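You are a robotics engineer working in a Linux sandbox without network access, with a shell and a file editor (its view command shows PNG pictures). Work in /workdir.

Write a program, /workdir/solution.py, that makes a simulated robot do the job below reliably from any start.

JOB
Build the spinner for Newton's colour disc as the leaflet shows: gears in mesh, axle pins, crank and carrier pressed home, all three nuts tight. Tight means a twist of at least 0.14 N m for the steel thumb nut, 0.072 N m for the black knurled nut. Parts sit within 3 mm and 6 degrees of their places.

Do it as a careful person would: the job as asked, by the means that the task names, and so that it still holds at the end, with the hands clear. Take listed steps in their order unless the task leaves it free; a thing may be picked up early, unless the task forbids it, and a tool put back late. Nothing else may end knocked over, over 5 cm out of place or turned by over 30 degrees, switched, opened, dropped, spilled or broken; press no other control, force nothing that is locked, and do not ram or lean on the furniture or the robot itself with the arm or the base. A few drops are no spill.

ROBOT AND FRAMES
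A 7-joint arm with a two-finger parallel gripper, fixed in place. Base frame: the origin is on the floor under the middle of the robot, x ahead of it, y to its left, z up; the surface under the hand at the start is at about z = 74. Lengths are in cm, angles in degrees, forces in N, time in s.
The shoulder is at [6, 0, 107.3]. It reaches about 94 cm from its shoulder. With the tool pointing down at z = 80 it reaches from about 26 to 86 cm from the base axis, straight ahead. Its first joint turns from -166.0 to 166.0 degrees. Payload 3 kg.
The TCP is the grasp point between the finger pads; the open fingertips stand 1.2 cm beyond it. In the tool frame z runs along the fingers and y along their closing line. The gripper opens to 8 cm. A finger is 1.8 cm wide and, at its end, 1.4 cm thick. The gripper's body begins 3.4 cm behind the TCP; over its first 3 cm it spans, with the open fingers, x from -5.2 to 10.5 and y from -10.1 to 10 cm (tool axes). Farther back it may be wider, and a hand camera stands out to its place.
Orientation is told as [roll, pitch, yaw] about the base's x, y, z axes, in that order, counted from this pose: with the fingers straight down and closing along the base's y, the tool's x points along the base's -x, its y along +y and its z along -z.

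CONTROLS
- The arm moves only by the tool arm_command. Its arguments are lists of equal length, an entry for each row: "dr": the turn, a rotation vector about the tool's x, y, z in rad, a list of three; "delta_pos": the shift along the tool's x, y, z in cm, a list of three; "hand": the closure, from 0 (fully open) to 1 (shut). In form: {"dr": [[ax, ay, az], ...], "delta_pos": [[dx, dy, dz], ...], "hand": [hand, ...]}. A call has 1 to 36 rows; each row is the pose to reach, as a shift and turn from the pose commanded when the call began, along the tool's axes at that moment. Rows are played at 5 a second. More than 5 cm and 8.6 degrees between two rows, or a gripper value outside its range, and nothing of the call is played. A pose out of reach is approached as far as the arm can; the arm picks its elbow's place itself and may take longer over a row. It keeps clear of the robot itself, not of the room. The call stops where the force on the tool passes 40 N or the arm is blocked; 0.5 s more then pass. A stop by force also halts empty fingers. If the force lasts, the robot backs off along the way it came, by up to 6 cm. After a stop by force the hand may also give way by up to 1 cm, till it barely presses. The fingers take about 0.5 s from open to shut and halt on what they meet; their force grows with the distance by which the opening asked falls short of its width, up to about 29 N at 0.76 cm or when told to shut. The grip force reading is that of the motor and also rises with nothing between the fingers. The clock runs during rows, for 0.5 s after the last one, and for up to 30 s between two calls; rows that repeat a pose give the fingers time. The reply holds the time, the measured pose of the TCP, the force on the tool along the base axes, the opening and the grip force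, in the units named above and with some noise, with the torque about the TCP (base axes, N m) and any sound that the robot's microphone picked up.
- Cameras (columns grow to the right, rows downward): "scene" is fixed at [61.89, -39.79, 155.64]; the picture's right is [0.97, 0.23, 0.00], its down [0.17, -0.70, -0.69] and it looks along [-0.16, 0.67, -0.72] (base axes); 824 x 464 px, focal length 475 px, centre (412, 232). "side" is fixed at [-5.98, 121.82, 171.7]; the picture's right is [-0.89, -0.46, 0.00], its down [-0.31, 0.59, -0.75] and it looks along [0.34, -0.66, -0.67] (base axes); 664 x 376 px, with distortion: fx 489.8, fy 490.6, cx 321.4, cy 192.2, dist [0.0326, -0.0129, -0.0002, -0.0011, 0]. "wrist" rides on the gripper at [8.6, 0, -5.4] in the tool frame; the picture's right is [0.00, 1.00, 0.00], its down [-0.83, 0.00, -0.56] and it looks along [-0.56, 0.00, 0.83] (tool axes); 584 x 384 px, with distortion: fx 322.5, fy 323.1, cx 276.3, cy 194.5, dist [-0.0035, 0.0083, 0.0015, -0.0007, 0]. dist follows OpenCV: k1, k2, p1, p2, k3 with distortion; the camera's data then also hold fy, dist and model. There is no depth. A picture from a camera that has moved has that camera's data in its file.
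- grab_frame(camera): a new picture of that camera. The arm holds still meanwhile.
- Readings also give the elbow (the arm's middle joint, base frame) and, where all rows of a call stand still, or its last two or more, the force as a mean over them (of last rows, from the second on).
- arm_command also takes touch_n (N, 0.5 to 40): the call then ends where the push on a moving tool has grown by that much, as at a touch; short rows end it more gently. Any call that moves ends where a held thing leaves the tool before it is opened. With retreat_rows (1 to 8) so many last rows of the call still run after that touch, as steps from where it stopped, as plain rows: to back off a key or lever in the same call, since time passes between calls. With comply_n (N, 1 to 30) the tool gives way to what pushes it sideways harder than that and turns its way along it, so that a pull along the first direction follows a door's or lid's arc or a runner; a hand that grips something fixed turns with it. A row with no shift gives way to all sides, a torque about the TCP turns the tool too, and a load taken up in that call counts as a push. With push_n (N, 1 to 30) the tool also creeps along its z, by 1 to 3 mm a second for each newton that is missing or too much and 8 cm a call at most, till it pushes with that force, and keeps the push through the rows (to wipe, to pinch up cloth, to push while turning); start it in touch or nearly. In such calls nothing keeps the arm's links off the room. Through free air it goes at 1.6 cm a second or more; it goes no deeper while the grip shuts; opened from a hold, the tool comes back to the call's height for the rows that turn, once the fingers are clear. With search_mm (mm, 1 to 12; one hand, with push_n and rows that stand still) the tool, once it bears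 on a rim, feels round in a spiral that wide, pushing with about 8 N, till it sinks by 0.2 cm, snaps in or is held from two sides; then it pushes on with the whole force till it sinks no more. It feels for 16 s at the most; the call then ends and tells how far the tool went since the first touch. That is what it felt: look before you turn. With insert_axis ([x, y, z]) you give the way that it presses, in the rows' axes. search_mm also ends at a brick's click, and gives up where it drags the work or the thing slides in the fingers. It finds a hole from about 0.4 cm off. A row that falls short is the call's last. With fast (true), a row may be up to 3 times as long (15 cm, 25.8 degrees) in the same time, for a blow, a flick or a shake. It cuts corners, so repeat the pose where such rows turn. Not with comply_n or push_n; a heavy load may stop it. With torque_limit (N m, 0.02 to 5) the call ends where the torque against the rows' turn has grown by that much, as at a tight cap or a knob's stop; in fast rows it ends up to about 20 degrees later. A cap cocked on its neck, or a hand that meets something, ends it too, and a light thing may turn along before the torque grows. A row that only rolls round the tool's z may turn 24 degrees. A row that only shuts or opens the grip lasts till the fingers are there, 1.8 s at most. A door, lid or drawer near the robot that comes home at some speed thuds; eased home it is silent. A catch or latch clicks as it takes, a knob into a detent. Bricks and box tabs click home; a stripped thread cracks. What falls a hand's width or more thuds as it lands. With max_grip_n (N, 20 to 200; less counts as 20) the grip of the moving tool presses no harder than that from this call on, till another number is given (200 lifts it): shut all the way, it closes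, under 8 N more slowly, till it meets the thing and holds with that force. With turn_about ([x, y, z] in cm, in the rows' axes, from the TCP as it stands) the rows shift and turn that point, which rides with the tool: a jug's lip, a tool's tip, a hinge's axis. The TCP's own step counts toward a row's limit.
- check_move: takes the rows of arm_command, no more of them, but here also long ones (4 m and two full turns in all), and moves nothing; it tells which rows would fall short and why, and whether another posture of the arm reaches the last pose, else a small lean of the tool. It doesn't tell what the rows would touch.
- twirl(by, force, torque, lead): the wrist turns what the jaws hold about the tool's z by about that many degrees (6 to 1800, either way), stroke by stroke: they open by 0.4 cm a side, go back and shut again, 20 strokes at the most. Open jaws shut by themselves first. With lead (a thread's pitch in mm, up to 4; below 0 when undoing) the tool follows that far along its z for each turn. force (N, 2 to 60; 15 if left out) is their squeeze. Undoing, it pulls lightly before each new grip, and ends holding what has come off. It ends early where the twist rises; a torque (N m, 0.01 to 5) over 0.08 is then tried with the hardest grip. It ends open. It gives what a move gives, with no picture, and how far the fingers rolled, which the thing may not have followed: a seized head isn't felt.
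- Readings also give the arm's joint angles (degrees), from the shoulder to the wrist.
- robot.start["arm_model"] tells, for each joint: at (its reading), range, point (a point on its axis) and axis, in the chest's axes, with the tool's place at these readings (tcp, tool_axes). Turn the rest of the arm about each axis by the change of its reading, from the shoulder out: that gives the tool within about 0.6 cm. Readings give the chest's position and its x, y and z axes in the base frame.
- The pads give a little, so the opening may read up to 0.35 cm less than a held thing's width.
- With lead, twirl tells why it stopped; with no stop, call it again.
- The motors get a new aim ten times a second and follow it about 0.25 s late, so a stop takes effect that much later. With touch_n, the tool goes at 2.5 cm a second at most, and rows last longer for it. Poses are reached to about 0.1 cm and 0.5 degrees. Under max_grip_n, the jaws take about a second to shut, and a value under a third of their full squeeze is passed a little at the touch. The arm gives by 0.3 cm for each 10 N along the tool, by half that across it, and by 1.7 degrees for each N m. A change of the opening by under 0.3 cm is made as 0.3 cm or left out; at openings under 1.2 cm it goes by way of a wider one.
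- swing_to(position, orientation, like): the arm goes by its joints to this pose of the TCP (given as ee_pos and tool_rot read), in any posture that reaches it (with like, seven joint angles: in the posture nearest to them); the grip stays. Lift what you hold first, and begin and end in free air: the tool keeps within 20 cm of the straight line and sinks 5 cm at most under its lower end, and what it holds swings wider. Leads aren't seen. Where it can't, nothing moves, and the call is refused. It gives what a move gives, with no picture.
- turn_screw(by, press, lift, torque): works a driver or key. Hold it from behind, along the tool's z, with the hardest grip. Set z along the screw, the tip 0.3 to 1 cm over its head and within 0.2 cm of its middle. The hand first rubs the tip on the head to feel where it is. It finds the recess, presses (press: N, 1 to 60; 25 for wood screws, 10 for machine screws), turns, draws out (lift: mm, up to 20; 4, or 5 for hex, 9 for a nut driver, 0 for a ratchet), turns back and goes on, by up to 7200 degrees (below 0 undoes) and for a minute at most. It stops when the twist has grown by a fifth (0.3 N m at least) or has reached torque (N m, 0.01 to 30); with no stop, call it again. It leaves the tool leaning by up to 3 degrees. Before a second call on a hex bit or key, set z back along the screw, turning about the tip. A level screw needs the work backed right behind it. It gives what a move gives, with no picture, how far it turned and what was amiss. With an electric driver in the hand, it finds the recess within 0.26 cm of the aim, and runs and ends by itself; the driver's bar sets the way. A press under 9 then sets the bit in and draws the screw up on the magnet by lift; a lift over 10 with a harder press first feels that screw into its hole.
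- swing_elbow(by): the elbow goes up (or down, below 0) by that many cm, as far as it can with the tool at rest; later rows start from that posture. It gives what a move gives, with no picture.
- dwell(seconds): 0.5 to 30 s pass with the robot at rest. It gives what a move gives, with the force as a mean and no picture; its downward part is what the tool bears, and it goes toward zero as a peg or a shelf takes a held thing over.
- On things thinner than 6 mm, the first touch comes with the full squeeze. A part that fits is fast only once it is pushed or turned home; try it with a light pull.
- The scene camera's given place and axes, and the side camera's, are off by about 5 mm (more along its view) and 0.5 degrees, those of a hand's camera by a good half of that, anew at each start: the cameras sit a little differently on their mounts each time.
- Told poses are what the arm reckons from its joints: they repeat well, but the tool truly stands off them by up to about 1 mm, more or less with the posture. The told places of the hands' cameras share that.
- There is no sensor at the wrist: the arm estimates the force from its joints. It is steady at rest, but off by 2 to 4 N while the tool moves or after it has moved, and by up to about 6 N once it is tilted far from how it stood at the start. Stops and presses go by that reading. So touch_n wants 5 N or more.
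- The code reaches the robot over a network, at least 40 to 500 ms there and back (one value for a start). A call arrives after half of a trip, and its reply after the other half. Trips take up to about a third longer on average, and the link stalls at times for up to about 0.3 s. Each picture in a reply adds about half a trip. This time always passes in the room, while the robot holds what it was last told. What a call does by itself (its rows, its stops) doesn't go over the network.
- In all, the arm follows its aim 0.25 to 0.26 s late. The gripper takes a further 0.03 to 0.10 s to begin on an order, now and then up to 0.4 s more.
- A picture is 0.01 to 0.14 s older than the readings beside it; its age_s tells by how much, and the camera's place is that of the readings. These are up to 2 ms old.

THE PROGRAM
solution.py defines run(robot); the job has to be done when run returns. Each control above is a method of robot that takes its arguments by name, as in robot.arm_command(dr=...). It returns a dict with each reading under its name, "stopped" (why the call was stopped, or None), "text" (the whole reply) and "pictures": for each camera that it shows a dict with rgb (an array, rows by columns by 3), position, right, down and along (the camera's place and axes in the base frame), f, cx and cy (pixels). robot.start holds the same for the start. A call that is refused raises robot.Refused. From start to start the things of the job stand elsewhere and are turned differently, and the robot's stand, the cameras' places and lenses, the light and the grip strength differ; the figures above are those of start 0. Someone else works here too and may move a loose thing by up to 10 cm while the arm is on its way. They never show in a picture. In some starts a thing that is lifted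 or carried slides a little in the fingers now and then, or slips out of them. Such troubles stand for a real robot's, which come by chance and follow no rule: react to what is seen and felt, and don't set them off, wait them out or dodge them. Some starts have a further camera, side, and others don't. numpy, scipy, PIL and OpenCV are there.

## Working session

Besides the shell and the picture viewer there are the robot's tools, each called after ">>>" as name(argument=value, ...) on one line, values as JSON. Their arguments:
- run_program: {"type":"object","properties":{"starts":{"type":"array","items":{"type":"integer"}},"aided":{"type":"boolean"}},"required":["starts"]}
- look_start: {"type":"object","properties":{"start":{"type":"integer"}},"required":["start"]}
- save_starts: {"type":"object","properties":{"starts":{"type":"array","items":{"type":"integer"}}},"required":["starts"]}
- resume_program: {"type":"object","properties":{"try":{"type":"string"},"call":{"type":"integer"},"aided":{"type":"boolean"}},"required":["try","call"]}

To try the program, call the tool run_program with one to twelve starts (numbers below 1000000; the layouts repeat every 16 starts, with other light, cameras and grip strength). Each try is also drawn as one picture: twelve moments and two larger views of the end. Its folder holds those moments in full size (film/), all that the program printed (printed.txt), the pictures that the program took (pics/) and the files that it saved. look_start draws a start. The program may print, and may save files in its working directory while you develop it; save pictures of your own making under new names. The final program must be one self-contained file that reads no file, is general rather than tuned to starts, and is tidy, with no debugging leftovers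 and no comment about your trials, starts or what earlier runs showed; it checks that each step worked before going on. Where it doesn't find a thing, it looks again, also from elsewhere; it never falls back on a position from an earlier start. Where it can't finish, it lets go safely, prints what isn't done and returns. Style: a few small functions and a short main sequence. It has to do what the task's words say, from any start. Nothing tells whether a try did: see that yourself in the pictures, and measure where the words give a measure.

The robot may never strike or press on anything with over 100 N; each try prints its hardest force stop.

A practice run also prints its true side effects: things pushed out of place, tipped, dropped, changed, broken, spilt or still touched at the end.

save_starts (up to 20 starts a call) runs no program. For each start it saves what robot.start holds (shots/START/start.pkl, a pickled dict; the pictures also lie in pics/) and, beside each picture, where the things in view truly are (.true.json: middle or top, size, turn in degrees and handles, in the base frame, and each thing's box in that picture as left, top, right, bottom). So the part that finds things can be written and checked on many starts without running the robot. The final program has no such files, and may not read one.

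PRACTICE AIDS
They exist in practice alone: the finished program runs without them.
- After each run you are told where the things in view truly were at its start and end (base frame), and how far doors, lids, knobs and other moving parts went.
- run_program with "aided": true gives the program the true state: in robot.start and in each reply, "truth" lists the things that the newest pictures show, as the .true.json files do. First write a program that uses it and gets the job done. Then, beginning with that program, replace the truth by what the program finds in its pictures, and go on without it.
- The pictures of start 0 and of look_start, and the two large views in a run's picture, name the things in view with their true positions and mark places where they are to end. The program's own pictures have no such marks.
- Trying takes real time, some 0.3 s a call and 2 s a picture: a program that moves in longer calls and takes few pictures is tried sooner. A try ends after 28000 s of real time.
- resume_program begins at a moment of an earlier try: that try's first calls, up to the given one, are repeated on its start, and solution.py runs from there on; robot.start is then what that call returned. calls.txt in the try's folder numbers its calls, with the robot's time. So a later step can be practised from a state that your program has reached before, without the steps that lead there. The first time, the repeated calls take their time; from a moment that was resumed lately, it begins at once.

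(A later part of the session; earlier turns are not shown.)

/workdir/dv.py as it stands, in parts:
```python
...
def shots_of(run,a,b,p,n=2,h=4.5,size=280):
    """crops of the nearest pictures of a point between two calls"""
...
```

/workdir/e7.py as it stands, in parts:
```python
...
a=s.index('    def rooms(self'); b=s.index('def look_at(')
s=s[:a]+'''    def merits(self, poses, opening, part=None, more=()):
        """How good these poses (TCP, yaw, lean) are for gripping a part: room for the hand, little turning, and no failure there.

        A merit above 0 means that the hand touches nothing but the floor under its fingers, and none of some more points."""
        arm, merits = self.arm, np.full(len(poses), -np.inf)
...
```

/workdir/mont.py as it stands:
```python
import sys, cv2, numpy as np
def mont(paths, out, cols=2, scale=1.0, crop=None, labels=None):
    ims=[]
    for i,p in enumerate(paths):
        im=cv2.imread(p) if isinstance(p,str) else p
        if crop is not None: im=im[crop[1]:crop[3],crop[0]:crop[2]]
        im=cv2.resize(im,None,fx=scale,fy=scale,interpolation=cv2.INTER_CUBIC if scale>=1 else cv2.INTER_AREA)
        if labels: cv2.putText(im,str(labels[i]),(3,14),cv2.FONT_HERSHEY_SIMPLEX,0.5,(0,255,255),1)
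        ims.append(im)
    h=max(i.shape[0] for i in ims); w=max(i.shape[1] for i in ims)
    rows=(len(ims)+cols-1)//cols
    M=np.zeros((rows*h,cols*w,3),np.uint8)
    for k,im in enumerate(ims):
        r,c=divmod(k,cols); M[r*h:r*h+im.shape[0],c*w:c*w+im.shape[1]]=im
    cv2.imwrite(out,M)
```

>>> run_program(starts=[128,130,131,133,135,136,137,139,140,143], aided=true)

```text
start 128: the program ran to its end; ended at 1672 s after 707 calls; force stops 0; side effects: none; picture: runs/030_start128/film.png
truly, at the start (base frame, cm): spinner base middle [54.6, 34.7, 78.6], turned 38.0 degrees; pillar middle [66.0, 16.7, 78.5], turned -148.0 degrees; flanged bush middle [72.4, 6.6, 76.9], turned -148.0 degrees; pillar middle [69.2, 11.6, 78.5], turned -148.0 degrees; flanged bush middle [75.6, 1.5, 76.9], turned -148.0 degrees; orange spacer middle [24.5, 51.1, 76.7], turned -137.0 degrees; crank spindle middle [22.5, 64.3, 79.1], turned -47.0 degrees; disc spindle middle [26.9, 42.3, 78.7], turned -32.0 degrees; blue double gear middle [34.1, 51.9, 77.9], turned -47.0 degrees; yellow double gear middle [29.0, 58.8, 77.9], turned -47.0 degrees; bridge bar middle [36.7, 65.9, 77.5], turned -47.0 degrees; colour disc middle [83.1, 10.3, 77.8], turned -148.0 degrees; axle pin middle [16.3, 59.9, 78.0], turned -137.0 degrees; steel thumb nut middle [60.5, 13.2, 76.9], turned -148.0 degrees; axle pin middle [20.4, 55.5, 78.0], turned -137.0 degrees; steel thumb nut middle [63.7, 8.1, 76.9], turned -148.0 degrees
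truly, at the end (base frame, cm): spinner base middle [54.6, 34.7, 78.6], turned 38.0 degrees; pillar middle [63.3, 41.5, 79.0], turned -119.0 degrees; flanged bush middle [59.4, 38.6, 82.1], turned -163.0 degrees; pillar middle [46.0, 27.9, 79.0], turned -149.0 degrees; flanged bush middle [49.8, 31.0, 82.0], turned -143.0 degrees; orange spacer middle [53.1, 33.4, 78.4], turned -165.0 degrees; crank spindle middle [49.8, 31.0, 79.7], turned -126.0 degrees; disc spindle middle [59.4, 38.5, 79.7], turned -156.0 degrees; blue double gear middle [56.2, 36.0, 78.9], turned 106.0 degrees; yellow double gear middle [53.1, 33.4, 79.9], turned -128.0 degrees; bridge bar middle [54.6, 34.7, 81.6], turned -142.0 degrees; colour disc middle [59.4, 38.6, 85.7], turned 109.0 degrees; axle pin middle [53.0, 33.4, 78.5], turned -157.0 degrees; steel thumb nut middle [63.2, 41.5, 82.6], turned -160.0 degrees; axle pin middle [56.2, 36.0, 78.5], turned -175.0 degrees; steel thumb nut middle [46.0, 27.9, 82.6], turned -158.0 degrees
At 436 s: the pillar is not home.
At 995 s: the arm was stopped on its way: dropped on purpose.
At 1063 s: dropped on purpose.
All parts are fitted and the three nuts are tight.

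start 130: the program ran to its end; ended at 2328 s after 921 calls; force stops 0; side effects: none; picture: runs/030_start130/film.png
truly, at the start (base frame, cm): spinner base middle [53.8, 58.3, 78.6], turned 60.0 degrees; pillar middle [60.6, 35.5, 78.5], turned -146.0 degrees; flanged bush middle [67.3, 25.6, 76.9], turned -146.0 degrees; pillar middle [64.0, 30.6, 78.5], turned -146.0 degrees; flanged bush middle [70.7, 20.7, 76.9], turned -146.0 degrees; orange spacer middle [16.5, 66.8, 76.7], turned -138.0 degrees; crank spindle middle [14.8, 80.0, 79.1], turned -48.0 degrees; disc spindle middle [12.0, 65.1, 78.7], turned -13.0 degrees; blue double gear middle [26.1, 67.3, 77.9], turned -48.0 degrees; yellow double gear middle [21.2, 74.3, 77.9], turned -48.0 degrees; bridge bar middle [29.1, 81.2, 77.5], turned -48.0 degrees; colour disc middle [77.8, 29.7, 77.8], turned -146.0 degrees; axle pin middle [8.5, 75.8, 78.0], turned -138.0 degrees; steel thumb nut middle [55.2, 31.9, 76.9], turned -146.0 degrees; axle pin middle [12.5, 71.3, 78.0], turned -138.0 degrees; steel thumb nut middle [58.6, 26.9, 76.9], turned -146.0 degrees
truly, at the end (base frame, cm): spinner base middle [48.6, 51.2, 78.6], turned 57.0 degrees; pillar middle [54.6, 60.5, 79.0], turned -123.0 degrees; flanged bush middle [51.9, 56.5, 82.1], turned -145.0 degrees; pillar middle [42.6, 42.0, 79.0], turned -153.0 degrees; flanged bush middle [45.2, 46.1, 82.0], turned -145.0 degrees; orange spacer middle [47.5, 49.6, 78.4], turned -171.0 degrees; crank spindle middle [45.3, 46.2, 79.6], turned -97.0 degrees; disc spindle middle [51.9, 56.4, 79.7], turned -90.0 degrees; blue double gear middle [49.6, 53.0, 78.9], turned 79.0 degrees; yellow double gear middle [47.5, 49.5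, 79.9], turned -129.0 degrees; bridge bar middle [48.6, 51.3, 81.6], turned -123.0 degrees; colour disc middle [52.0, 56.5, 85.7], turned -153.0 degrees; axle pin middle [47.5, 49.5, 78.5], turned 143.0 degrees; steel thumb nut middle [54.6, 60.4, 82.6], turned -139.0 degrees; axle pin middle [49.7, 52.9, 78.5], turned -169.0 degrees; steel thumb nut middle [42.6, 42.0, 82.6], turned -139.0 degrees
At 531 s: dropped on purpose.
At 600 s: the bridge lay too close to something.
At 662 s: the bridge lay too close to something.
At 850 s: the arm was stopped on its way: dropped on purpose.
At 1073 s: the arm was stopped on its way: dropped on purpose.
At 1299 s: the arm was stopped on its way: dropped on purpose.
At 1376 s: the fingers missed their hold.
At 1453 s: the fingers missed their hold.
At 1894 s: the arm was stopped on its way: dropped on purpose.
At 1992 s: the fingers missed their hold.
All parts are fitted and the three nuts are tight.

start 131: the program ran to its end; ended at 1685 s after 751 calls; force stops 0; side effects: none; picture: runs/030_start131/film.png
truly, at the start (base frame, cm): spinner base middle [46.3, 43.3, 78.6], turned 64.0 degrees; pillar middle [55.8, 20.0, 78.5], turned -131.0 degrees; flanged bush middle [64.9, 12.1, 76.9], turned -131.0 degrees; pillar middle [60.3, 16.1, 78.5], turned -131.0 degrees; flanged bush middle [69.4, 8.2, 76.9], turned -131.0 degrees; orange spacer middle [16.4, 54.3, 76.7], turned -146.0 degrees; crank spindle middle [16.6, 67.6, 79.1], turned -56.0 degrees; disc spindle middle [20.0, 48.9, 79.1], turned -56.0 degrees; blue double gear middle [26.0, 53.5, 77.9], turned -56.0 degrees; yellow double gear middle [22.1, 61.1, 77.9], turned -56.0 degrees; bridge bar middle [30.8, 66.9, 77.5],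 turned -56.0 degrees; colour disc middle [74.0, 18.7, 77.8], turned -131.0 degrees; axle pin middle [9.8, 64.3, 78.0], turned -146.0 degrees; steel thumb nut middle [51.5, 15.1, 76.9], turned -131.0 degrees; axle pin middle [13.1, 59.3, 78.0], turned -146.0 degrees; steel thumb nut middle [56.1, 11.2, 76.9], turned -131.0 degrees
truly, at the end (base frame, cm): spinner base middle [46.2, 43.3, 78.6], turned 64.0 degrees; pillar middle [51.0, 53.2, 79.0], turned -108.0 degrees; flanged bush middle [48.7, 48.8, 82.0], turned -94.0 degrees; pillar middle [41.3, 33.4, 79.0], turned -123.0 degrees; flanged bush middle [43.5, 37.9, 82.0], turned -119.0 degrees; orange spacer middle [45.3, 41.5, 78.4], turned 178.0 degrees; crank spindle middle [43.5, 37.8, 79.7], turned 61.0 degrees; disc spindle middle [48.8, 48.7, 79.7], turned -139.0 degrees; blue double gear middle [47.1, 45.1, 78.9], turned -91.0 degrees; yellow double gear middle [45.2, 41.5, 79.9], turned -169.0 degrees; bridge bar middle [46.2, 43.3, 81.6], turned -116.0 degrees; colour disc middle [48.8, 48.8, 85.7], turned 164.0 degrees; axle pin middle [45.3, 41.5, 78.5], turned 151.0 degrees; steel thumb nut middle [51.0, 53.2, 82.6], turned -131.0 degrees; axle pin middle [47.1, 45.1, 78.5], turned -164.0 degrees; steel thumb nut middle [41.4, 33.4, 82.6], turned -149.0 degrees
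At 395 s: dropped on purpose.
At 454 s: the bridge lay too close to something.
At 516 s: the bridge lay too close to something.
At 654 s: the bush is not home.
At 940 s: the arm was stopped on its way: dropped on purpose.
At 1222 s: the arm was stopped on its way: dropped on purpose.
At 1323 s: the arm was stopped on its way: dropped on purpose.
All parts are fitted and the three nuts are tight.

start 133: the program ran to its end; ended at 2586 s after 1004 calls; force stops 0; side effects: none; picture: runs/030_start133/film.png
truly, at the start (base frame, cm): spinner base middle [47.3, 53.9, 78.6], turned -58.0 degrees; pillar middle [58.0, 29.1, 78.5], turned -144.0 degrees; flanged bush middle [65.1, 19.4, 76.9], turned -144.0 degrees; pillar middle [61.5, 24.2, 78.5], turned -144.0 degrees; flanged bush middle [68.6, 14.5, 76.9], turned -144.0 degrees; orange spacer middle [20.1, 65.9, 76.7], turned -126.0 degrees; crank spindle middle [15.6, 78.4, 79.1], turned -36.0 degrees; disc spindle middle [25.4, 62.1, 79.1], turned -36.0 degrees; blue double gear middle [29.4, 68.4, 77.9], turned -36.0 degrees; yellow double gear middle [23.1, 74.2, 77.9], turned -36.0 degrees; bridge bar middle [29.2, 82.7, 77.5], turned -36.0 degrees; colour disc middle [75.4, 23.8, 77.8], turned -144.0 degrees; axle pin middle [10.4, 72.9, 78.0], turned -126.0 degrees; steel thumb nut middle [52.8, 25.3, 76.9], turned -144.0 degrees; axle pin middle [15.3, 69.4, 78.0], turned -126.0 degrees; steel thumb nut middle [56.3, 20.4, 76.9], turned -144.0 degrees
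truly, at the end (base frame, cm): spinner base middle [47.2, 53.9, 78.6], turned -58.0 degrees; pillar middle [53.0, 44.6, 79.0], turned -138.0 degrees; flanged bush middle [50.4, 48.8, 82.0], turned 144.0 degrees; pillar middle [41.5, 63.3, 79.0], turned -96.0 degrees; flanged bush middle [44.0, 59.1, 82.0], turned 173.0 degrees; crank spindle middle [44.0, 59.0, 79.6], turned -46.0 degrees; disc spindle middle [50.4, 48.8, 79.6], turned -90.0 degrees; blue double gear middle [48.3, 52.2, 78.9], turned -19.0 degrees; yellow double gear middle [46.1, 55.6, 79.8], turned -34.0 degrees; bridge bar middle [47.2, 54.0, 81.6], turned -58.0 degrees; colour disc middle [50.4, 48.8, 85.7], turned -170.0 degrees; axle pin middle [46.1, 55.6, 78.5], turned -134.0 degrees; steel thumb nut middle [53.0, 44.5, 82.6], turned -93.0 degrees; axle pin middle [48.3, 52.2, 78.5], turned -167.0 degrees; steel thumb nut middle [41.4, 63.2, 82.6], turned -123.0 degrees; red crank middle [43.1, 60.5, 85.2], turned -59.0 degrees
At 323 s: the arm was stopped on its way: dropped on purpose.
At 380 s: the arm was stopped on its way: stopped in row 1: the held thing left the tool; the commanded pose is now the measured one.
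At 509 s: the arm was stopped on its way: dropped on purpose.
At 1092 s: dropped on purpose.
At 1529 s: the arm was stopped on its way: stopped in row 8: the held thing left the tool; the commanded pose is now the measured one.
At 1619 s: the arm was stopped on its way: dropped on purpose.
At 1844 s: the arm was stopped on its way: dropped on purpose.
At 2111 s: the arm was stopped on its way: dropped on purpose.
At 2275 s: the arm was stopped on its way: dropped on purpose.
At 2293 s: the arm was stopped on its way: stopped in row 1: the held thing left the tool; the commanded pose is now the measured one.
All parts are fitted and the three nuts are tight.

start 135: the program ran to its end; ended at 3271 s after 1078 calls; force stops 1, the hardest at 40 N; side effects: none; picture: runs/030_start135/film.png
truly, at the start (base frame, cm): spinner base middle [41.9, 38.6, 78.6], turned 18.0 degrees; pillar middle [59.0, 18.6, 78.5], turned -120.0 degrees; flanged bush middle [69.4, 12.7, 76.9], turned -120.0 degrees; pillar middle [64.2, 15.7, 78.5], turned -120.0 degrees; flanged bush middle [74.7, 9.7, 76.9], turned -120.0 degrees; orange spacer middle [14.5, 55.7, 76.7], turned -138.0 degrees; crank spindle middle [12.6, 68.9, 79.1], turned -48.0 degrees; disc spindle middle [18.9, 50.9, 79.1], turned -48.0 degrees; blue double gear middle [24.1, 56.3, 77.9], turned -48.0 degrees; yellow double gear middle [19.1, 63.2, 77.9], turned -48.0 degrees; bridge bar middle [26.9, 70.3, 77.5], turned -48.0 degrees; colour disc middle [77.1, 21.0, 77.8], turned -120.0 degrees; axle pin middle [6.4, 64.5, 78.0], turned -138.0 degrees; steel thumb nut middle [55.8, 13.0, 76.9], turned -120.0 degrees; axle pin middle [10.5, 60.1, 78.0], turned -138.0 degrees; steel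 thumb nut middle [61.0, 10.0, 76.9], turned -120.0 degrees
truly, at the end (base frame, cm): spinner base middle [41.7, 38.8, 78.6], turned 19.0 degrees; pillar middle [52.2, 42.4, 79.0], turned -117.0 degrees; flanged bush middle [47.5, 40.8, 82.0], turned 177.0 degrees; pillar middle [31.4, 35.2, 79.0], turned -146.0 degrees; flanged bush middle [36.0, 36.9, 82.0], turned -155.0 degrees; orange spacer middle [39.8, 38.1, 78.4], turned 167.0 degrees; crank spindle middle [36.0, 36.8, 79.7], turned -132.0 degrees; disc spindle middle [47.5, 40.8, 79.6], turned 152.0 degrees; blue double gear middle [43.6, 39.5, 78.9], turned 88.0 degrees; yellow double gear middle [39.9, 38.1, 79.9], turned -174.0 degrees; bridge bar middle [41.7, 38.8, 81.6], turned -161.0 degrees; colour disc middle [47.4, 40.8, 85.7], turned 149.0 degrees; axle pin middle [39.8, 38.1, 78.5], turned 106.0 degrees; steel thumb nut middle [52.1, 42.4, 82.6], turned -49.0 degrees; axle pin middle [43.6, 39.5, 78.5], turned -180.0 degrees; steel thumb nut middle [31.3, 35.2, 82.6], turned -15.0 degrees
At 408 s: the arm was stopped on its way: dropped on purpose.
At 516 s: the bush is not home.
At 548 s: the fingers missed their hold.
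At 598 s: the arm was stopped on its way: dropped on purpose.
At 854 s: dropped on purpose.
At 1512 s: the arm was stopped on its way: dropped on purpose.
At 1822 s: the arm was stopped on its way: stopped in row 6: the held thing left the tool; the commanded pose is now the measured one.
All parts are fitted and the three nuts are tight.

start 136: the program ran to its end; ended at 2056 s after 800 calls; force stops 0; side effects: none; picture: runs/030_start136/film.png
truly, at the start (base frame, cm): spinner base middle [60.3, 55.2, 78.6], turned -132.0 degrees; pillar middle [72.1, 27.7, 78.5], turned -119.0 degrees; flanged bush middle [82.5, 21.8, 76.9], turned -119.0 degrees; pillar middle [77.3, 24.8, 78.5], turned -119.0 degrees; flanged bush middle [87.8, 18.9, 76.9], turned -119.0 degrees; orange spacer middle [30.8, 64.4, 76.7], turned -130.0 degrees; crank spindle middle [27.3, 77.2, 79.1], turned -40.0 degrees; disc spindle middle [32.7, 57.3, 78.7], turned 89.0 degrees; blue double gear middle [40.2, 66.2, 77.9], turned -40.0 degrees; yellow double gear middle [34.4, 72.5, 77.9], turned -40.0 degrees; bridge bar middle [41.2, 80.5, 77.5], turned -40.0 degrees; colour disc middle [90.1, 30.2, 77.8], turned -119.0 degrees; axle pin middle [21.7, 72.1, 78.0], turned -130.0 degrees; steel thumb nut middle [68.9, 22.1, 76.9], turned -119.0 degrees; axle pin middle [26.2, 68.2, 78.0], turned -130.0 degrees; steel thumb nut middle [74.1, 19.1, 76.9], turned -119.0 degrees
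truly, at the end (base frame, cm): spinner base middle [52.7, 47.4, 78.6], turned -133.0 degrees; pillar middle [45.2, 39.4, 79.0], turned -89.0 degrees; flanged bush middle [48.6, 43.0, 82.0], turned -133.0 degrees; pillar middle [60.3, 55.4, 79.0], turned -119.0 degrees; flanged bush middle [56.9, 51.9, 82.1], turned -138.0 degrees; crank spindle middle [56.9, 51.9, 79.7], turned -92.0 degrees; disc spindle middle [48.6, 43.0, 79.6], turned 80.0 degrees; blue double gear middle [51.3, 46.0, 78.8], turned -108.0 degrees; yellow double gear middle [54.1, 48.9, 79.8], turned -107.0 degrees; bridge bar middle [52.8, 47.5, 81.6], turned -133.0 degrees; colour disc middle [79.0, 25.8, 77.8], turned -121.0 degrees; axle pin middle [54.1, 48.9, 78.5], turned -148.0 degrees; steel thumb nut middle [45.2, 39.4, 82.6], turned -150.0 degrees; axle pin middle [51.4, 45.9, 78.5], turned -166.0 degrees; steel thumb nut middle [60.3, 55.4, 82.6], turned 166.0 degrees; red crank middle [58.1, 53.2, 85.2], turned -133.0 degrees
At 399 s: the arm was stopped on its way: dropped on purpose.
At 539 s: dropped on purpose.
At 598 s: the bridge lay too close to something.
At 662 s: the bridge lay too close to something.
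At 824 s: the bush is not home.
At 1141 s: the arm was stopped on its way: dropped on purpose.
At 1432 s: the arm was stopped on its way: dropped on purpose.
At 1989 s: the arm did not reach its pose.
At 1992 s: the arm did not reach its pose.
At 1996 s: the arm did not reach its pose.
At 2000 s: the arm did not reach its pose.
At 2004 s: the arm did not reach its pose.
At 2009 s: the arm did not reach its pose.
At 2011 s: the arm did not reach its pose.
At 2014 s: the arm did not reach its pose.
At 2017 s: the arm did not reach its pose.
At 2021 s: the arm did not reach its pose.
At 2025 s: the arm did not reach its pose.
Not done: the arm did not reach its pose. Still to fit: carrier, colour disc, black nut
At 2026 s: the arm did not reach its pose.
At 2029 s: the arm did not reach its pose.
At 2032 s: the arm did not reach its pose.
At 2034 s: the arm did not reach its pose.
At 2037 s: the arm did not reach its pose.
At 2040 s: the arm did not reach its pose.
At 2043 s: the arm did not reach its pose.
At 2045 s: the arm did not reach its pose.
At 2048 s: the arm did not reach its pose.
At 2050 s: the arm did not reach its pose.
At 2053 s: the arm did not reach its pose.
At 2056 s: the arm did not reach its pose.
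The bench is not tidy: the arm did not reach its pose.

start 137: the program ran to its end; ended at 1885 s after 673 calls; force stops 0; side effects: none; picture: runs/030_start137/film.png
truly, at the start (base frame, cm): spinner base middle [67.8, 37.0, 78.6], turned 59.0 degrees; pillar middle [78.0, 19.2, 78.5], turned -153.0 degrees; flanged bush middle [83.4, 8.5, 76.9], turned -153.0 degrees; pillar middle [80.7, 13.9, 78.5], turned -153.0 degrees; flanged bush middle [86.2, 3.2, 76.9], turned -153.0 degrees; orange spacer middle [39.6, 46.1, 76.7], turned -110.0 degrees; crank spindle middle [31.8, 56.9, 79.1], turned -20.0 degrees; disc spindle middle [37.5, 42.2, 78.7], turned -14.0 degrees; blue double gear middle [47.8, 51.1, 77.9], turned -20.0 degrees; yellow double gear middle [40.2, 54.9, 77.9], turned -20.0 degrees; bridge bar middle [43.8, 64.8, 77.5], turned -20.0 degrees; colour disc middle [94.4, 11.3, 77.8], turned -153.0 degrees; axle pin middle [28.3, 50.2, 78.0], turned -110.0 degrees; steel thumb nut middle [72.2, 16.2, 76.9], turned -153.0 degrees; axle pin middle [34.0, 48.2, 78.0], turned -110.0 degrees; steel thumb nut middle [74.9, 10.9, 76.9], turned -153.0 degrees
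truly, at the end (base frame, cm): spinner base middle [64.6, 34.5, 78.6], turned 56.0 degrees; pillar middle [70.8, 43.6, 79.0], turned -116.0 degrees; flanged bush middle [68.1, 39.5, 82.0], turned -124.0 degrees; pillar middle [58.4, 25.5, 79.0], turned -132.0 degrees; flanged bush middle [61.3, 29.6, 82.0], turned -124.0 degrees; crank spindle middle [61.2, 29.5, 79.6], turned -83.0 degrees; disc spindle middle [68.1, 39.5, 79.6], turned -18.0 degrees; blue double gear middle [65.7, 36.2, 78.8], turned 85.0 degrees; yellow double gear middle [63.5, 32.9, 79.8], turned -99.0 degrees; bridge bar middle [64.6, 34.6, 81.6], turned -124.0 degrees; colour disc middle [94.6, 9.6, 77.8], turned -156.0 degrees; axle pin middle [63.5, 32.9, 78.5], turned -140.0 degrees; steel thumb nut middle [70.8, 43.6, 82.6], turned -133.0 degrees; axle pin middle [65.8, 36.2, 78.5], turned 171.0 degrees; steel thumb nut middle [58.4, 25.5, 82.6], turned -24.0 degrees; red crank middle [71.8, 26.3, 75.8], turned 39.0 degrees
At 800 s: dropped on purpose.
At 1446 s: the arm was stopped on its way: dropped on purpose.
At 1529 s: the fingers missed their hold.
At 1611 s: the fingers missed their hold.
At 1686 s: the fingers missed their hold.
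At 1767 s: the fingers missed their hold.
At 1850 s: the fingers missed their hold.
Not done: dev limit. Still to fit: crank, carrier, colour disc, black nut

start 139: the program ran to its end; ended at 1072 s after 478 calls; force stops 0; side effects: none; picture: runs/030_start139/film.png
truly, at the start (base frame, cm): spinner base middle [62.2, 37.1, 78.6], turned -148.0 degrees; pillar middle [61.3, 12.4, 78.5], turned -132.0 degrees; flanged bush middle [70.2, 4.3, 76.9], turned -132.0 degrees; pillar middle [65.8, 8.3, 78.5], turned -132.0 degrees; flanged bush middle [74.7, 0.3, 76.9], turned -132.0 degrees; orange spacer middle [19.6, 50.9, 76.7], turned -127.0 degrees; crank spindle middle [15.3, 63.5, 79.1], turned -37.0 degrees; disc spindle middle [44.6, 51.8, 75.2], turned -168.0 degrees; blue double gear middle [28.9, 53.3, 77.9], turned -37.0 degrees; yellow double gear middle [22.7, 59.2, 77.9], turned -37.0 degrees; bridge bar middle [29.0, 67.6, 77.5], turned -37.0 degrees; colour disc middle [79.5, 10.8, 77.8], turned -132.0 degrees; axle pin middle [10.0, 58.1, 78.0], turned -127.0 degrees; steel thumb nut middle [57.0, 7.5, 76.9], turned -132.0 degrees; axle pin middle [14.8, 54.5, 78.0], turned -127.0 degrees; steel thumb nut middle [61.4, 3.5, 76.9], turned -132.0 degrees
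truly, at the end (base frame, cm): spinner base middle [62.1, 37.2, 78.6], turned -147.0 degrees; pillar middle [52.9, 31.2, 79.0], turned -102.0 degrees; flanged bush middle [14.4, 58.8, 77.1], turned 147.0 degrees; pillar middle [71.4, 43.1, 79.0], turned -132.0 degrees; flanged bush middle [74.7, 0.3, 76.9], turned -132.0 degrees; crank spindle middle [67.2, 40.4, 79.6], turned -108.0 degrees; disc spindle middle [57.0, 33.9, 79.6], turned 44.0 degrees; blue double gear middle [60.4, 36.1, 78.9], turned -115.0 degrees; yellow double gear middle [63.8, 38.3, 79.9], turned -123.0 degrees; bridge bar middle [62.2, 37.2, 81.6], turned -147.0 degrees; colour disc middle [79.5, 10.8, 77.8], turned -132.0 degrees; axle pin middle [63.8, 38.3, 78.5], turned -157.0 degrees; steel thumb nut middle [57.0, 7.5, 76.9], turned -132.0 degrees; axle pin middle [60.4, 36.1, 78.5], turned 178.0 degrees; steel thumb nut middle [61.4, 3.5, 76.9], turned -132.0 degrees; red crank middle [67.0, 17.4, 78.4], turned -42.0 degrees
At 739 s: the arm was stopped on its way: dropped on purpose.
At 877 s: the arm was stopped on its way: stopped in row 22: the held thing left the tool; the commanded pose is now the measured one.
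At 932 s: the fingers missed their hold.
At 1002 s: the arm did not reach its pose.
At 1006 s: the arm did not reach its pose.
At 1010 s: the arm did not reach its pose.
At 1014 s: the arm did not reach its pose.
At 1017 s: the arm did not reach its pose.
At 1021 s: the arm did not reach its pose.
At 1024 s: the arm did not reach its pose.
At 1028 s: the arm did not reach its pose.
At 1031 s: the arm did not reach its pose.
Not done: the arm did not reach its pose. Still to fit: bush, bush, thumb nut, thumb nut, crank, carrier, colour disc, black nut
At 1032 s: the arm did not reach its pose.
At 1037 s: the arm did not reach its pose.
At 1041 s: the arm did not reach its pose.
At 1044 s: the arm did not reach its pose.
At 1047 s: the arm did not reach its pose.
At 1051 s: the arm did not reach its pose.
At 1054 s: the arm did not reach its pose.
At 1058 s: the arm did not reach its pose.
At 1061 s: the arm did not reach its pose.
At 1064 s: the arm did not reach its pose.
At 1067 s: the arm did not reach its pose.
At 1072 s: the arm did not reach its pose.
The bench is not tidy: the arm did not reach its pose.

start 140: the program ran to its end; ended at 2995 s after 581 calls; force stops 0; side effects: none; picture: runs/030_start140/film.png
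truly, at the start (base frame, cm): spinner base middle [58.9, 47.7, 78.6], turned 76.0 degrees; pillar middle [69.7, 26.8, 78.5], turned -142.0 degrees; flanged bush middle [77.0, 17.3, 76.9], turned -142.0 degrees; pillar middle [73.3, 22.1, 78.5], turned -142.0 degrees; flanged bush middle [80.7, 12.6, 76.9], turned -142.0 degrees; orange spacer middle [27.7, 61.5, 76.7], turned -149.0 degrees; crank spindle middle [28.3, 74.8, 79.1], turned -59.0 degrees; disc spindle middle [10.2, 66.0, 75.2], turned -54.0 degrees; blue double gear middle [37.2, 60.3, 77.9], turned -59.0 degrees; yellow double gear middle [33.6, 68.1, 77.9], turned -59.0 degrees; bridge bar middle [42.6, 73.5, 77.5], turned -59.0 degrees; colour disc middle [87.3, 22.0, 77.8], turned -142.0 degrees; axle pin middle [21.4, 71.8, 78.0], turned -149.0 degrees; steel thumb nut middle [64.5, 22.9, 76.9], turned -142.0 degrees; axle pin middle [24.5, 66.6, 78.0], turned -149.0 degrees; steel thumb nut middle [68.2, 18.1, 76.9], turned -142.0 degrees
truly, at the end (base frame, cm): spinner base middle [57.3, 45.2, 78.6], turned 71.0 degrees; pillar middle [69.7, 26.8, 78.5], turned -142.0 degrees; flanged bush middle [77.0, 17.3, 76.9], turned -142.0 degrees; pillar middle [73.3, 22.1, 78.5], turned -142.0 degrees; flanged bush middle [80.7, 12.6, 76.9], turned -142.0 degrees; orange spacer middle [27.5, 60.6, 76.7], turned -148.0 degrees; crank spindle middle [28.0, 74.0, 79.1], turned -58.0 degrees; disc spindle middle [30.9, 55.1, 79.1], turned -89.0 degrees; blue double gear middle [37.8, 55.0, 77.1], turned -49.0 degrees; yellow double gear middle [33.4, 67.3, 77.9], turned -58.0 degrees; bridge bar middle [42.3, 72.9, 77.5], turned -58.0 degrees; colour disc middle [87.3, 22.0, 77.8], turned -142.0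 degrees; axle pin middle [30.3, 56.1, 76.8], turned 96.0 degrees; steel thumb nut middle [64.5, 22.9, 76.9], turned -142.0 degrees; axle pin middle [58.0, 47.1, 78.5], turned -173.0 degrees; steel thumb nut middle [68.2, 18.1, 76.9], turned -142.0 degrees
At 302 s: the arm was stopped on its way: dropped on purpose.
At 1024 s: the fingers missed their hold.
At 1702 s: the fingers missed their hold.
At 2325 s: the fingers missed their hold.
Not done: the axle pin was not found. Still to fit: axle pin, disc spindle, spacer, blue gear, yellow gear, crank spindle, pillar, pillar, bridge, bush, bush, thumb nut, thumb nut, crank, carrier, colour disc, black nut

start 143: the program ran to its end; ended at 3131 s after 806 calls; force stops 0; side effects: none; picture: runs/030_start143/film.png
truly, at the start (base frame, cm): spinner base middle [55.2, 45.5, 78.6], turned -97.0 degrees; pillar middle [63.3, 17.8, 78.5], turned -123.0 degrees; flanged bush middle [73.4, 11.3, 76.9], turned -123.0 degrees; pillar middle [68.4, 14.5, 78.5], turned -123.0 degrees; flanged bush middle [78.4, 8.0, 76.9], turned -123.0 degrees; orange spacer middle [25.1, 61.0, 76.7], turned -142.0 degrees; crank spindle middle [24.2, 74.2, 79.1], turned -52.0 degrees; disc spindle middle [21.0, 45.2, 75.0], turned -59.0 degrees; blue double gear middle [34.7, 60.9, 77.9], turned -52.0 degrees; yellow double gear middle [30.2, 68.2, 77.9], turned -52.0 degrees; bridge bar middle [38.5, 74.7, 77.5], turned -52.0 degrees; colour disc middle [81.5, 19.1, 77.8], turned -123.0 degrees; axle pin middle [17.7, 70.4, 78.0], turned -142.0 degrees; steel thumb nut middle [59.8, 12.4, 76.9], turned -123.0 degrees; axle pin middle [21.4, 65.7, 78.0], turned -142.0 degrees; steel thumb nut middle [64.8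, 9.1, 76.9], turned -123.0 degrees
truly, at the end (base frame, cm): spinner base middle [55.1, 45.5, 78.6], turned -98.0 degrees; pillar middle [53.7, 34.6, 79.0], turned -98.0 degrees; flanged bush middle [54.4, 39.5, 82.0], turned -98.0 degrees; pillar middle [56.6, 56.4, 79.0], turned -83.0 degrees; flanged bush middle [56.0, 51.5, 82.0], turned -98.0 degrees; orange spacer middle [55.4, 47.5, 78.4], turned -155.0 degrees; crank spindle middle [56.0, 51.5, 79.7], turned -102.0 degrees; disc spindle middle [54.4, 39.5, 79.6], turned -8.0 degrees; blue double gear middle [54.9, 43.5, 78.9], turned -74.0 degrees; yellow double gear middle [55.4, 47.5, 79.8], turned -92.0 degrees; bridge bar middle [55.2, 45.5, 81.6], turned -97.0 degrees; colour disc middle [81.5, 19.1, 77.8], turned -123.0 degrees; axle pin middle [55.4, 47.5, 78.5], turned 139.0 degrees; steel thumb nut middle [53.7, 34.6, 82.6], turned -121.0 degrees; axle pin middle [54.9, 43.5, 78.5], turned -147.0 degrees; steel thumb nut middle [56.6, 56.4, 82.6], turned -134.0 degrees
At 190 s: the part does not enter.
At 511 s: the arm was stopped on its way: dropped on purpose.
At 598 s: the arm was stopped on its way: stopped in row 5: the held thing left the tool; the commanded pose is now the measured one.
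At 1276 s: dropped on purpose.
At 1344 s: the fingers missed their hold.
At 1414 s: the fingers missed their hold.
At 1488 s: the fingers missed their hold.
At 2343 s: the fingers missed their hold.
At 3103 s: the fingers missed their hold.
Not done: dev limit. Still to fit: crank, carrier, colour disc, black nut
```

```bash
cd /workdir; for r in 136 139; do echo "--- $r"; n=$(grep -n "did not reach" runs/030_start$r/log.txt | head -1 | cut -d: -f1); sed -n "$((n-16)),$((n+5))p" runs/030_start$r/log.txt | cut -c1-260; done
```

```text
--- 136
    examine [26.52 62.03 22.5 ] | 0: +2.20 0.59 | 63: +2.20 0.29 | 119: +2.20 0.61  TRUE 
  way up 18.3 -49.2 True
  lift merit 20 cost 4 turn 15
  scoop [-0.01 -0.03  0.01] 3.33 of 3.4 yaw -34 lean 0 #710 t=1903.7 
  carry 20 [82 82 82 82 82 82 82 82 81 81 81 81 81 81 81 81 81 81 81 81]
  lay [21.99 62.04 77.84] 99.95 3.33 merit 56 margin 4.3
  lower [-0.    0.01  1.48] [ 0.5 -1.5 -0.3] #713 t=1914.8 stop 16: touch
    gear board [ 0.   -0.01 -0.06] 0.91 of 0.86
    gear board [ 0.04 -0.03 -0.  ] 1.00 of 0.44
    gear board [-0.04  0.03  0.04] 0.99 of 0.45
    examine [ 21.97  62.14 160.5 ] | 0: +2.20 0.46 | 63: +2.20 0.20 | 119: +2.20 0.57  TRUE 
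  way up 11.26 84.9 True
  scoop [-0.02 -0.   -0.03] 3.26 of 3.4 yaw 85 lean 45 #729 t=1969.9 
  carry 21 [80 81 81 81 81 81 81 81 81 81 81 81 81 81 81 81 81 81 81 81 82]
  set down False [23.59 60.73 78.31] yaw -30 lean -45 3.26 [5.81]
  lower [ 0.01  0.05 -0.07] [ 0.9 -1.   0.5] #733 t=1985.0 stop 11: touch
  MISHAP the arm did not reach its pose [23.59 60.67 85.38] 7.96 #736 t=1989.2 out of reach, approached as far as the arm can: row 4 (row 4: joint 5, 6 at its end (1 is at the shoulder); short by 1.0 cm and 6.0 degrees)
  MISHAP the arm did not reach its pose [23.62 60.43 86.54] 7.96 #739 t=1992.0 out of reach, approached as far as the arm can: row 1 (row 1: joint 5, 6 at its end (1 is at the shoulder); short by 1.2 cm and 6.0 degrees)
  MISHAP the arm did not reach its pose [23.57 60.14 87.26] 7.96 #742 t=1996.1 out of reach, approached as far as the arm can: row 1 (row 1: joint 5, 6 at its end (1 is at the shoulder); short by 1.2 cm and 6.0 degrees)
  MISHAP the arm did not reach its pose [23.55 59.82 87.85] 7.96 #745 t=2000.2 out of reach, approached as far as the arm can: row 1 (row 1: joint 5, 6 at its end (1 is at the shoulder); short by 1.2 cm and 6.0 degrees)
  MISHAP the arm did not reach its pose [23.58 59.54 88.51] 7.96 #748 t=2004.3 out of reach, approached as far as the arm can: row 1 (row 1: joint 5, 6 at its end (1 is at the shoulder); short by 1.2 cm and 6.0 degrees)
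  MISHAP the arm did not reach its pose [23.54 59.35 89.05] 7.96 #751 t=2008.6 out of reach, approached as far as the arm can: row 1 (row 1: joint 5, 6 at its end (1 is at the shoulder); short by 1.1 cm and 6.0 degrees)
--- 139
    examine [13.96 59.2  93.  ] | 0: +2.20 0.43 | 90: +2.20 0.61 | 54: +2.20 0.36 | 180: +2.20 0.37  TRUE [14.2, 58.8, 77.1] tilt 90 [74.7, 0.3, 76.9] tilt 0
  way up 23.18 10.66 True
  lift merit 22 cost 0 turn 0
  scoop [-0.04  0.02  0.42] 0.0 of 2.0 yaw 11 lean 0 #396 t=932.5 
  MISHAP the fingers missed their hold [13.92 59.22 77.47] 0.0 #396 t=932.5 
== bush #399 t=936.3
  SEARCH bush [13.92 59.22] 54 76.45 [ 17.97  51.27 225.  ] 0.75
    gear board [-0.17 -0.19 -0.13] 0.84 of 0.60
    gear board [ 0.19  0.09 -0.02] 0.95 of 0.50
    gear board [-0.09  0.05  0.14] 0.96 of 0.44
    examine [18.04 51.34  0.  ] | 0: +1.80 0.72 | 90: +2.20 0.34 | 54: +2.20 0.39 | 180: +2.20 0.66  TRUE [18.1, 51.4, 76.9] tilt 180 [74.7, 0.3, 76.9] tilt 0
  way up 22.26 100.0 True
  scoop [ 0.   -0.02 -0.02] 1.87 of 2.0 yaw 100 lean 45 #413 t=981.8 
  carry 22 [82 82 82 82 82 82 82 82 81 81 81 81 81 81 81 80 80 80 80 80 80 82]
  set down False [13.87 57.88 77.8 ] yaw -30 lean -45 1.87 [-7.]
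  lower [-0.02 -0.   -0.16] [-1.7  2.1 -0.3] #417 t=997.6 stop 11: touch
  MISHAP the arm did not reach its pose [13.83 57.87 82.43] 7.96 #420 t=1001.5 out of reach, approached as far as the arm can: row 1 (row 1: the arm would meet the robot's body; short by 0.3 cm and 2.0 degrees)
  MISHAP the arm did not reach its pose [13.91 57.8  88.62] 7.96 #423 t=1006.5 out of reach, approached as far as the arm can: row 3 (row 3: joint 5, 6 at its end (1 is at the shoulder); short by 0.3 cm and 2.0 degrees)
  MISHAP the arm did not reach its pose [13.91 57.65 89.78] 7.96 #426 t=1009.5 out of reach, approached as far as the arm can: row 1 (row 1: joint 5, 6 at its end (1 is at the shoulder); short by 1.1 cm and 6.0 degrees)
  MISHAP the arm did not reach its pose [13.95 57.29 90.25] 7.96 #429 t=1013.9 out of reach, approached as far as the arm can: row 1 (row 1: joint 5, 6 at its end (1 is at the shoulder); short by 0.8 cm and 5.0 degrees)
  MISHAP the arm did not reach its pose [13.97 57.08 90.89] 7.96 #432 t=1016.8 out of reach, approached as far as the arm can: row 1 (row 1: joint 5, 6 at its end (1 is at the shoulder); short by 0.7 cm and 5.0 degrees)
  MISHAP the arm did not reach its pose [13.95 56.9  90.75] 7.96 #435 t=1021.1 out of reach, approached as far as the arm can: row 1 (row 1: joint 5, 6 at its end (1 is at the shoulder); short by 0.5 cm and 5.0 degrees)
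```

```bash
cd /workdir && for r in 137 143; do echo "--- $r"; n=$(grep -n "DROPPED" runs/030_start$r/log.txt | tail -1 | cut -d: -f1); sed -n "$n,\$p" runs/030_start$r/log.txt | grep -vE "^    (base|gear board|nut board)|^==|MISHAP" | cut -c1-200 | head -24; done; echo "--- 140"; n=$(grep -n "DROPPED" runs/030_start140/log.txt | tail -1 | cut -d: -f1); sed -n "$n,\$p" runs/030_start140/log.txt | grep -vE "^    (base|gear board|nut board)|^==" | cut -c1-200 | head -50
```

```text
--- 137
  DROPPED at [71.72 17.53 82.11] 1 of 13 #540 t=1445.3 
  at home? 0.09
  SEARCH crank [69.63 19.9 ] 21 74.0 [ 72.48  27.55 217.5 ] 0.72
    examine [ 72.48  27.62 219.  ] | 0: +0.00 0.46 | 21: +0.00 0.75 | 90: +0.00 0.14 | 90: +0.00 0.16 | 146: +0.00 0.23  TRUE 
  way up -inf -163.57 True
  lift merit -14 cost 9 turn -30
  scoop [0.03 0.07 1.52] 0.0 of 1.8 yaw -14 lean 0 #562 t=1528.6 
  at home? 0.13
  SEARCH crank [72.16 27.63] 0 74.0 [72.91 27.63 37.5 ] 0.68
    examine [ 72.68  27.54 220.5 ] | 0: +0.00 0.48 | 21: +0.00 0.73 | 90: +0.00 0.14 | 90: +0.00 0.17 | 146: +0.00 0.25  TRUE 
  way up -inf -161.95 True
  lift merit -32 cost 9 turn -30
  scoop [-0.03 -0.04  1.39] 0.0 of 1.8 yaw -12 lean 0 #583 t=1610.7 
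  at home? 0.11
  SEARCH crank [72.31 27.44] 0 74.0 [73.21 27.59 37.5 ] 0.68
    examine [ 73.1   27.59 219.  ] | 0: +0.00 0.48 | 21: +0.00 0.76 | 90: +0.00 0.17 | 90: +0.00 0.17 | 146: +0.00 0.25  TRUE 
  way up -inf -163.37 True
  lift merit -38 cost 6 turn 15
  scoop [-0.04  0.04  2.27] 3.85 of 1.8 yaw 31 lean 0 #601 t=1685.8 stop 24: touch
  at home? 0.11
  SEARCH crank [72.31 27.44] 21 76.45 [70.06 25.79 30.  ] 0.67
    examine [ 73.08  27.57 219.  ] | 0: +0.00 0.49 | 21: +0.00 0.74 | 90: +0.00 0.18 | 90: +0.00 0.17 | 146: +0.00 0.25  TRUE 
  way up -inf -163.36 True
  lift merit -31 cost 7 turn 0
--- 143
  DROPPED special at [55.73 49.09 86.94]
  SEARCH crank [55.64 49.05] 0 76.45 [ 51.14  47.1  277.5 ] 0.59
    examine [52.92 50.58  6.  ] | 0: +2.70 0.37 | 21: +2.20 0.46 | 90: +2.70 0.21 | 90: +2.70 0.49 | 146: +1.80 0.22  TRUE 
  way up -inf -41.16 True
  lift merit -23 cost 0 turn 0
  scoop [-0.03 -0.01  5.57] 3.56 of 1.6 yaw 139 lean 0 #530 t=1343.5 stop 15: touch
  SEARCH crank [55.64 49.05] 0 76.45 [ 51.14  47.1  277.5 ] 0.59
    examine [52.99 50.51  4.5 ] | 0: +2.70 0.37 | 21: +2.20 0.46 | 90: +2.70 0.22 | 90: +2.70 0.51 | 146: +2.70 0.16  TRUE 
  way up -inf -42.58 True
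  lift merit -21 cost 12 turn -15
  scoop [-0.04  0.09  4.41] 3.56 of 1.6 yaw 122 lean 0 #543 t=1414.5 stop 18: touch
  SEARCH crank [55.64 49.05] 0 76.45 [ 51.14  47.1  277.5 ] 0.58
    examine [50.91 47.05 85.5 ] | 0: +2.70 0.37 | 21: +2.20 0.46 | 90: +2.70 0.22 | 90: +2.70 0.48 | 146: +2.70 0.20  TRUE 
  lift merit -30 cost 9 turn -30
  scoop [-0.03 -0.01  4.82] 3.78 of 1.8 yaw 9 lean 0 #556 t=1488.2 stop 15: touch
  SEARCH crank [55.64 49.05] 0 76.45 [ 51.14  47.1  277.5 ] 0.6
    examine [ 50.98  47.01 273.  ] | 0: +2.70 0.38 | 21: +2.20 0.46 | 90: +2.70 0.22 | 90: +2.70 0.50 | 146: +1.80 0.20  TRUE 
  SEARCH crank [55.64 49.05] 21 76.45 [ 47.84  59.25 217.5 ] 0.43
    examine [ 48.01  63.75 123.  ] | 0: +0.00 0.23 | 21: +0.45 0.23 | 90: +0.00 0.12 | 90: +0.00 0.11 | 146: +0.00 0.12  TRUE 
  SEARCH crank [43.55 37.1 ] 0 76.45 [ 48.95  40.85 262.5 ] 0.37
  SEARCH crank [39.24 53.54] 21 76.45 [ 49.29  45.44 262.5 ] 0.36
  SEARCH crank [59.95 32.6 ] 21 74.0 [ 68.35  33.2  240.  ] 0.39
    examine [ 70.52  33.58 148.5 ] | 0: +0.00 0.26 | 21: +0.00 0.21 | 90: +0.00 0.11 | 90: +0.00 0.11 | 146: +2.20 0.11  TRUE 
  SEARCH crank [59.95 32.6 ] 21 74.0 [ 65.2   28.55 240.  ] 0.39
--- 140
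  DROPPED at [36.26 59.69 85.27] 9 of 22 #106 t=301.5 
  MISHAP the arm was stopped on its way: dropped on purpose [40.03 56.72 85.31] 0.0 #107 t=302.5 
  SEARCH axle pin [40.03 56.72] 96 76.45 [53.38 58.37 37.5 ] 0.35
  SEARCH axle pin [31.29 42.14] 96 74.0 [ 22.14  35.39 127.5 ] 0.38
  SEARCH axle pin [23.03 57.  ] 96 74.0 [ 12.08  50.55 225.  ] 0.4
    examine [ 10.74  50.86 211.5 ] | 0: +3.15 0.18 | 96: +0.00 0.14  TRUE [31.6, 57.3, 76.8] tilt 96 [58.0, 47.1, 78.5] tilt 0
  SEARCH axle pin [23.03 57.  ] 96 74.0 [10.43 53.4  45.  ] 0.38
  SEARCH axle pin [48.28 41.86] 96 76.45 [ 61.78  41.71 240.  ] 0.32
  SEARCH axle pin [31.78 71.58] 96 74.0 [32.23 84.03 22.5 ] 0.29
  SEARCH axle pin [57.03 56.44] 0 74.0 [54.48 57.79  0.  ] 0.35
  SEARCH axle pin [48.77 71.3 ] 0 74.0 [57.62 80.6   0.  ] 0.39
  SEARCH axle pin [40.03 56.72] 96 74.0 [ 31.63  50.57 180.  ] 0.33
    examine [ 33.34  51.94 198.  ] | 0: +0.00 0.04 | 96: +0.00 0.21 | 55: +0.45 0.13 | 75: +0.00 0.19 | 115: +0.00 0.16 | 133: +0.00 0.15  TRUE [31.6, 57.3, 76.8] tilt 96 [58.0, 47.1, 78.5] tilt 0
  SEARCH axle pin [40.03 56.72] 96 74.0 [ 27.13  53.12 300.  ] 0.32
    examine [ 28.12  52.89 322.5 ] | 0: +0.00 0.06 | 96: +0.00 0.14 | 55: +0.00 0.09 | 75: +0.00 0.16 | 115: +0.00 0.12 | 133: +0.45 0.10  TRUE [31.6, 57.3, 76.8] tilt 96 [58.0, 47.1, 78.5] tilt 0
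  SEARCH axle pin [31.29 42.14] 96 76.45 [ 36.84  34.04 322.5 ] 0.44
    examine [ 33.46  36.29 334.5 ] | 0: +0.00 0.13 | 96: +0.00 0.17  TRUE [31.6, 57.3, 76.8] tilt 96 [58.0, 47.1, 78.5] tilt 0
  SEARCH axle pin [31.29 42.14] 96 74.0 [ 20.04  49.49 315.  ] 0.38
    examine [ 18.95  51.41 148.5 ] | 0: +2.70 0.16 | 96: +0.00 0.19  TRUE [31.6, 57.3, 76.8] tilt 96 [58.0, 47.1, 78.5] tilt 0
  SEARCH axle pin [23.03 57.  ] 96 74.0 [ 15.68  46.5  315.  ] 0.36
    examine [ 18.54  49.32 324.  ] | 0: +3.60 0.13 | 96: +0.90 0.22  TRUE [31.6, 57.3, 76.8] tilt 96 [58.0, 47.1, 78.5] tilt 0
  SEARCH axle pin [23.03 57.  ] 96 74.0 [ 18.08  49.05 315.  ] 0.36
    examine [ 18.73  51.26 147.  ] | 0: +4.05 0.15 | 96: +0.00 0.15  TRUE [31.6, 57.3, 76.8] tilt 96 [58.0, 47.1, 78.5] tilt 0
  SEARCH axle pin [48.28 41.86] 96 74.0 [ 49.78  32.41 150.  ] 0.39
    examine [ 49.33  32.33 150.  ] | 0: +0.00 0.05 | 96: +0.00 0.19 | 55: +1.35 0.14 | 75: +0.00 0.16 | 115: +0.45 0.18 | 133: +0.00 0.14  TRUE [31.6, 57.3, 76.8] tilt 96 [58.0, 47.1, 78.5] tilt 0
  SEARCH axle pin [48.28 41.86] 96 74.0 [ 41.23  30.01 150.  ] 0.3
    examine [ 40.69  29.86 150.  ] | 0: +0.00 0.10 | 96: +0.00 0.17 | 55: +0.90 0.14 | 75: +0.45 0.16 | 115: +0.00 0.12 | 133: +3.15 0.21  TRUE [31.6, 57.3, 76.8] tilt 96 [58.0, 47.1, 78.5] tilt 0
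  SEARCH axle pin [31.78 71.58] 0 74.0 [30.28 57.93  0.  ] 0.42
    examine [ 32.03  56.86 321.  ] | 0: +2.20 0.02 | 96: +2.20 0.33 | 55: +0.45 0.17 | 75: +1.80 0.26 | 115: +0.45 0.25 | 133: +0.00 0.15  TRUE [31.6, 57.3, 76.8] tilt 96 [58.0, 47.1, 78.5] tilt 0
  SEARCH axle pin [31.78 71.58] 96 76.45 [ 20.23  74.43 217.5 ] 0.26
    examine [ 19.54  75.08 222.  ] | 0: +3.15 0.07 | 96: +0.00 0.20 | 55: +0.90 0.17 | 75: +0.90 0.22 | 115: +0.45 0.19 | 133: +0.45 0.19  TRUE [31.6, 57.3, 76.8] tilt 96 [58.0, 47.1, 78.5] tilt 0
  SEARCH axle pin [57.03 56.44] 96 74.0 [67.38 53.74 82.5 ] 0.42
    examine [65.73 49.18 91.5 ] | 0: +2.70 0.05 | 96: +1.35 0.16 | 55: +0.00 0.09 | 75: +0.45 0.18 | 115: +0.90 0.14 | 133: +3.15 0.09  TRUE [31.6, 57.3, 76.8] tilt 96 [58.0, 47.1, 78.5] tilt 0
  SEARCH axle pin [57.03 56.44] 96 74.0 [ 52.08  69.34 285.  ] 0.34
    examine [ 53.4   68.78 294.  ] | 0: +0.00 0.01 | 96: +0.00 0.15 | 55: +0.00 0.13 | 75: +0.00 0.16 | 115: +1.35 0.15 | 133: +1.35 0.15  TRUE [31.6, 57.3, 76.8] tilt 96 [58.0, 47.1, 78.5] tilt 0
  SEARCH axle pin [48.77 71.3 ] 96 74.0 [ 50.72  84.65 142.5 ] 0.45
  way up -inf -104.41 True
  lift merit 0 cost 9 turn 15
  scoop [0.11 0.1  3.08] 2.59 of 0.6 yaw -88 lean 20 #230 t=1023.7 stop 21: touch
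  MISHAP the fingers missed their hold [33.69 55.71 80.13] 2.59 #230 t=1023.7 stop 21: touch
  SEARCH axle pin [40.03 56.72] 96 74.0 [32.68 51.62 45.  ] 0.32
  SEARCH axle pin [31.29 42.14] 0 74.0 [17.94 40.64  0.  ] 0.37
  SEARCH axle pin [23.03 57.  ] 96 74.0 [ 12.38  50.7  225.  ] 0.41
    examine [ 9.27 52.58  0.  ] | 0: +3.60 0.23 | 96: +3.15 0.20  TRUE [31.6, 57.3, 76.8] tilt 96 [58.0, 47.1, 78.5] tilt 0
  SEARCH axle pin [23.03 57.  ] 96 74.0 [10.43 53.25 45.  ] 0.38
  SEARCH axle pin [48.28 41.86] 96 74.0 [ 47.53  37.21 270.  ] 0.31
  SEARCH axle pin [31.78 71.58] 96 76.45 [32.68 82.23 22.5 ] 0.29
  SEARCH axle pin [57.03 56.44] 0 74.0 [54.33 57.79  0.  ] 0.38
  SEARCH axle pin [48.77 71.3 ] 0 74.0 [57.62 80.6   0.  ] 0.39
  SEARCH axle pin [40.03 56.72] 96 74.0 [ 31.63  50.42 180.  ] 0.3
```

```bash
cd /workdir && cat > t34.py <<'EOF'
from dv import *
ims=shots_of('030_start137',545,560,np.array([72.5,27.5,75.5]),2,8,330)+shots_of('030_start143',515,528,np.array([52,49,78.]),2,8,330)+shots_of('030_start140',108,228,np.array([31.6,57.3,77]),4,8,330)
cv2.imwrite('v/a.png',np.vstack([np.hstack(ims[:4]),np.hstack(ims[4:8])]))
EOF
python3 t34.py
```

```text
(no output)
```

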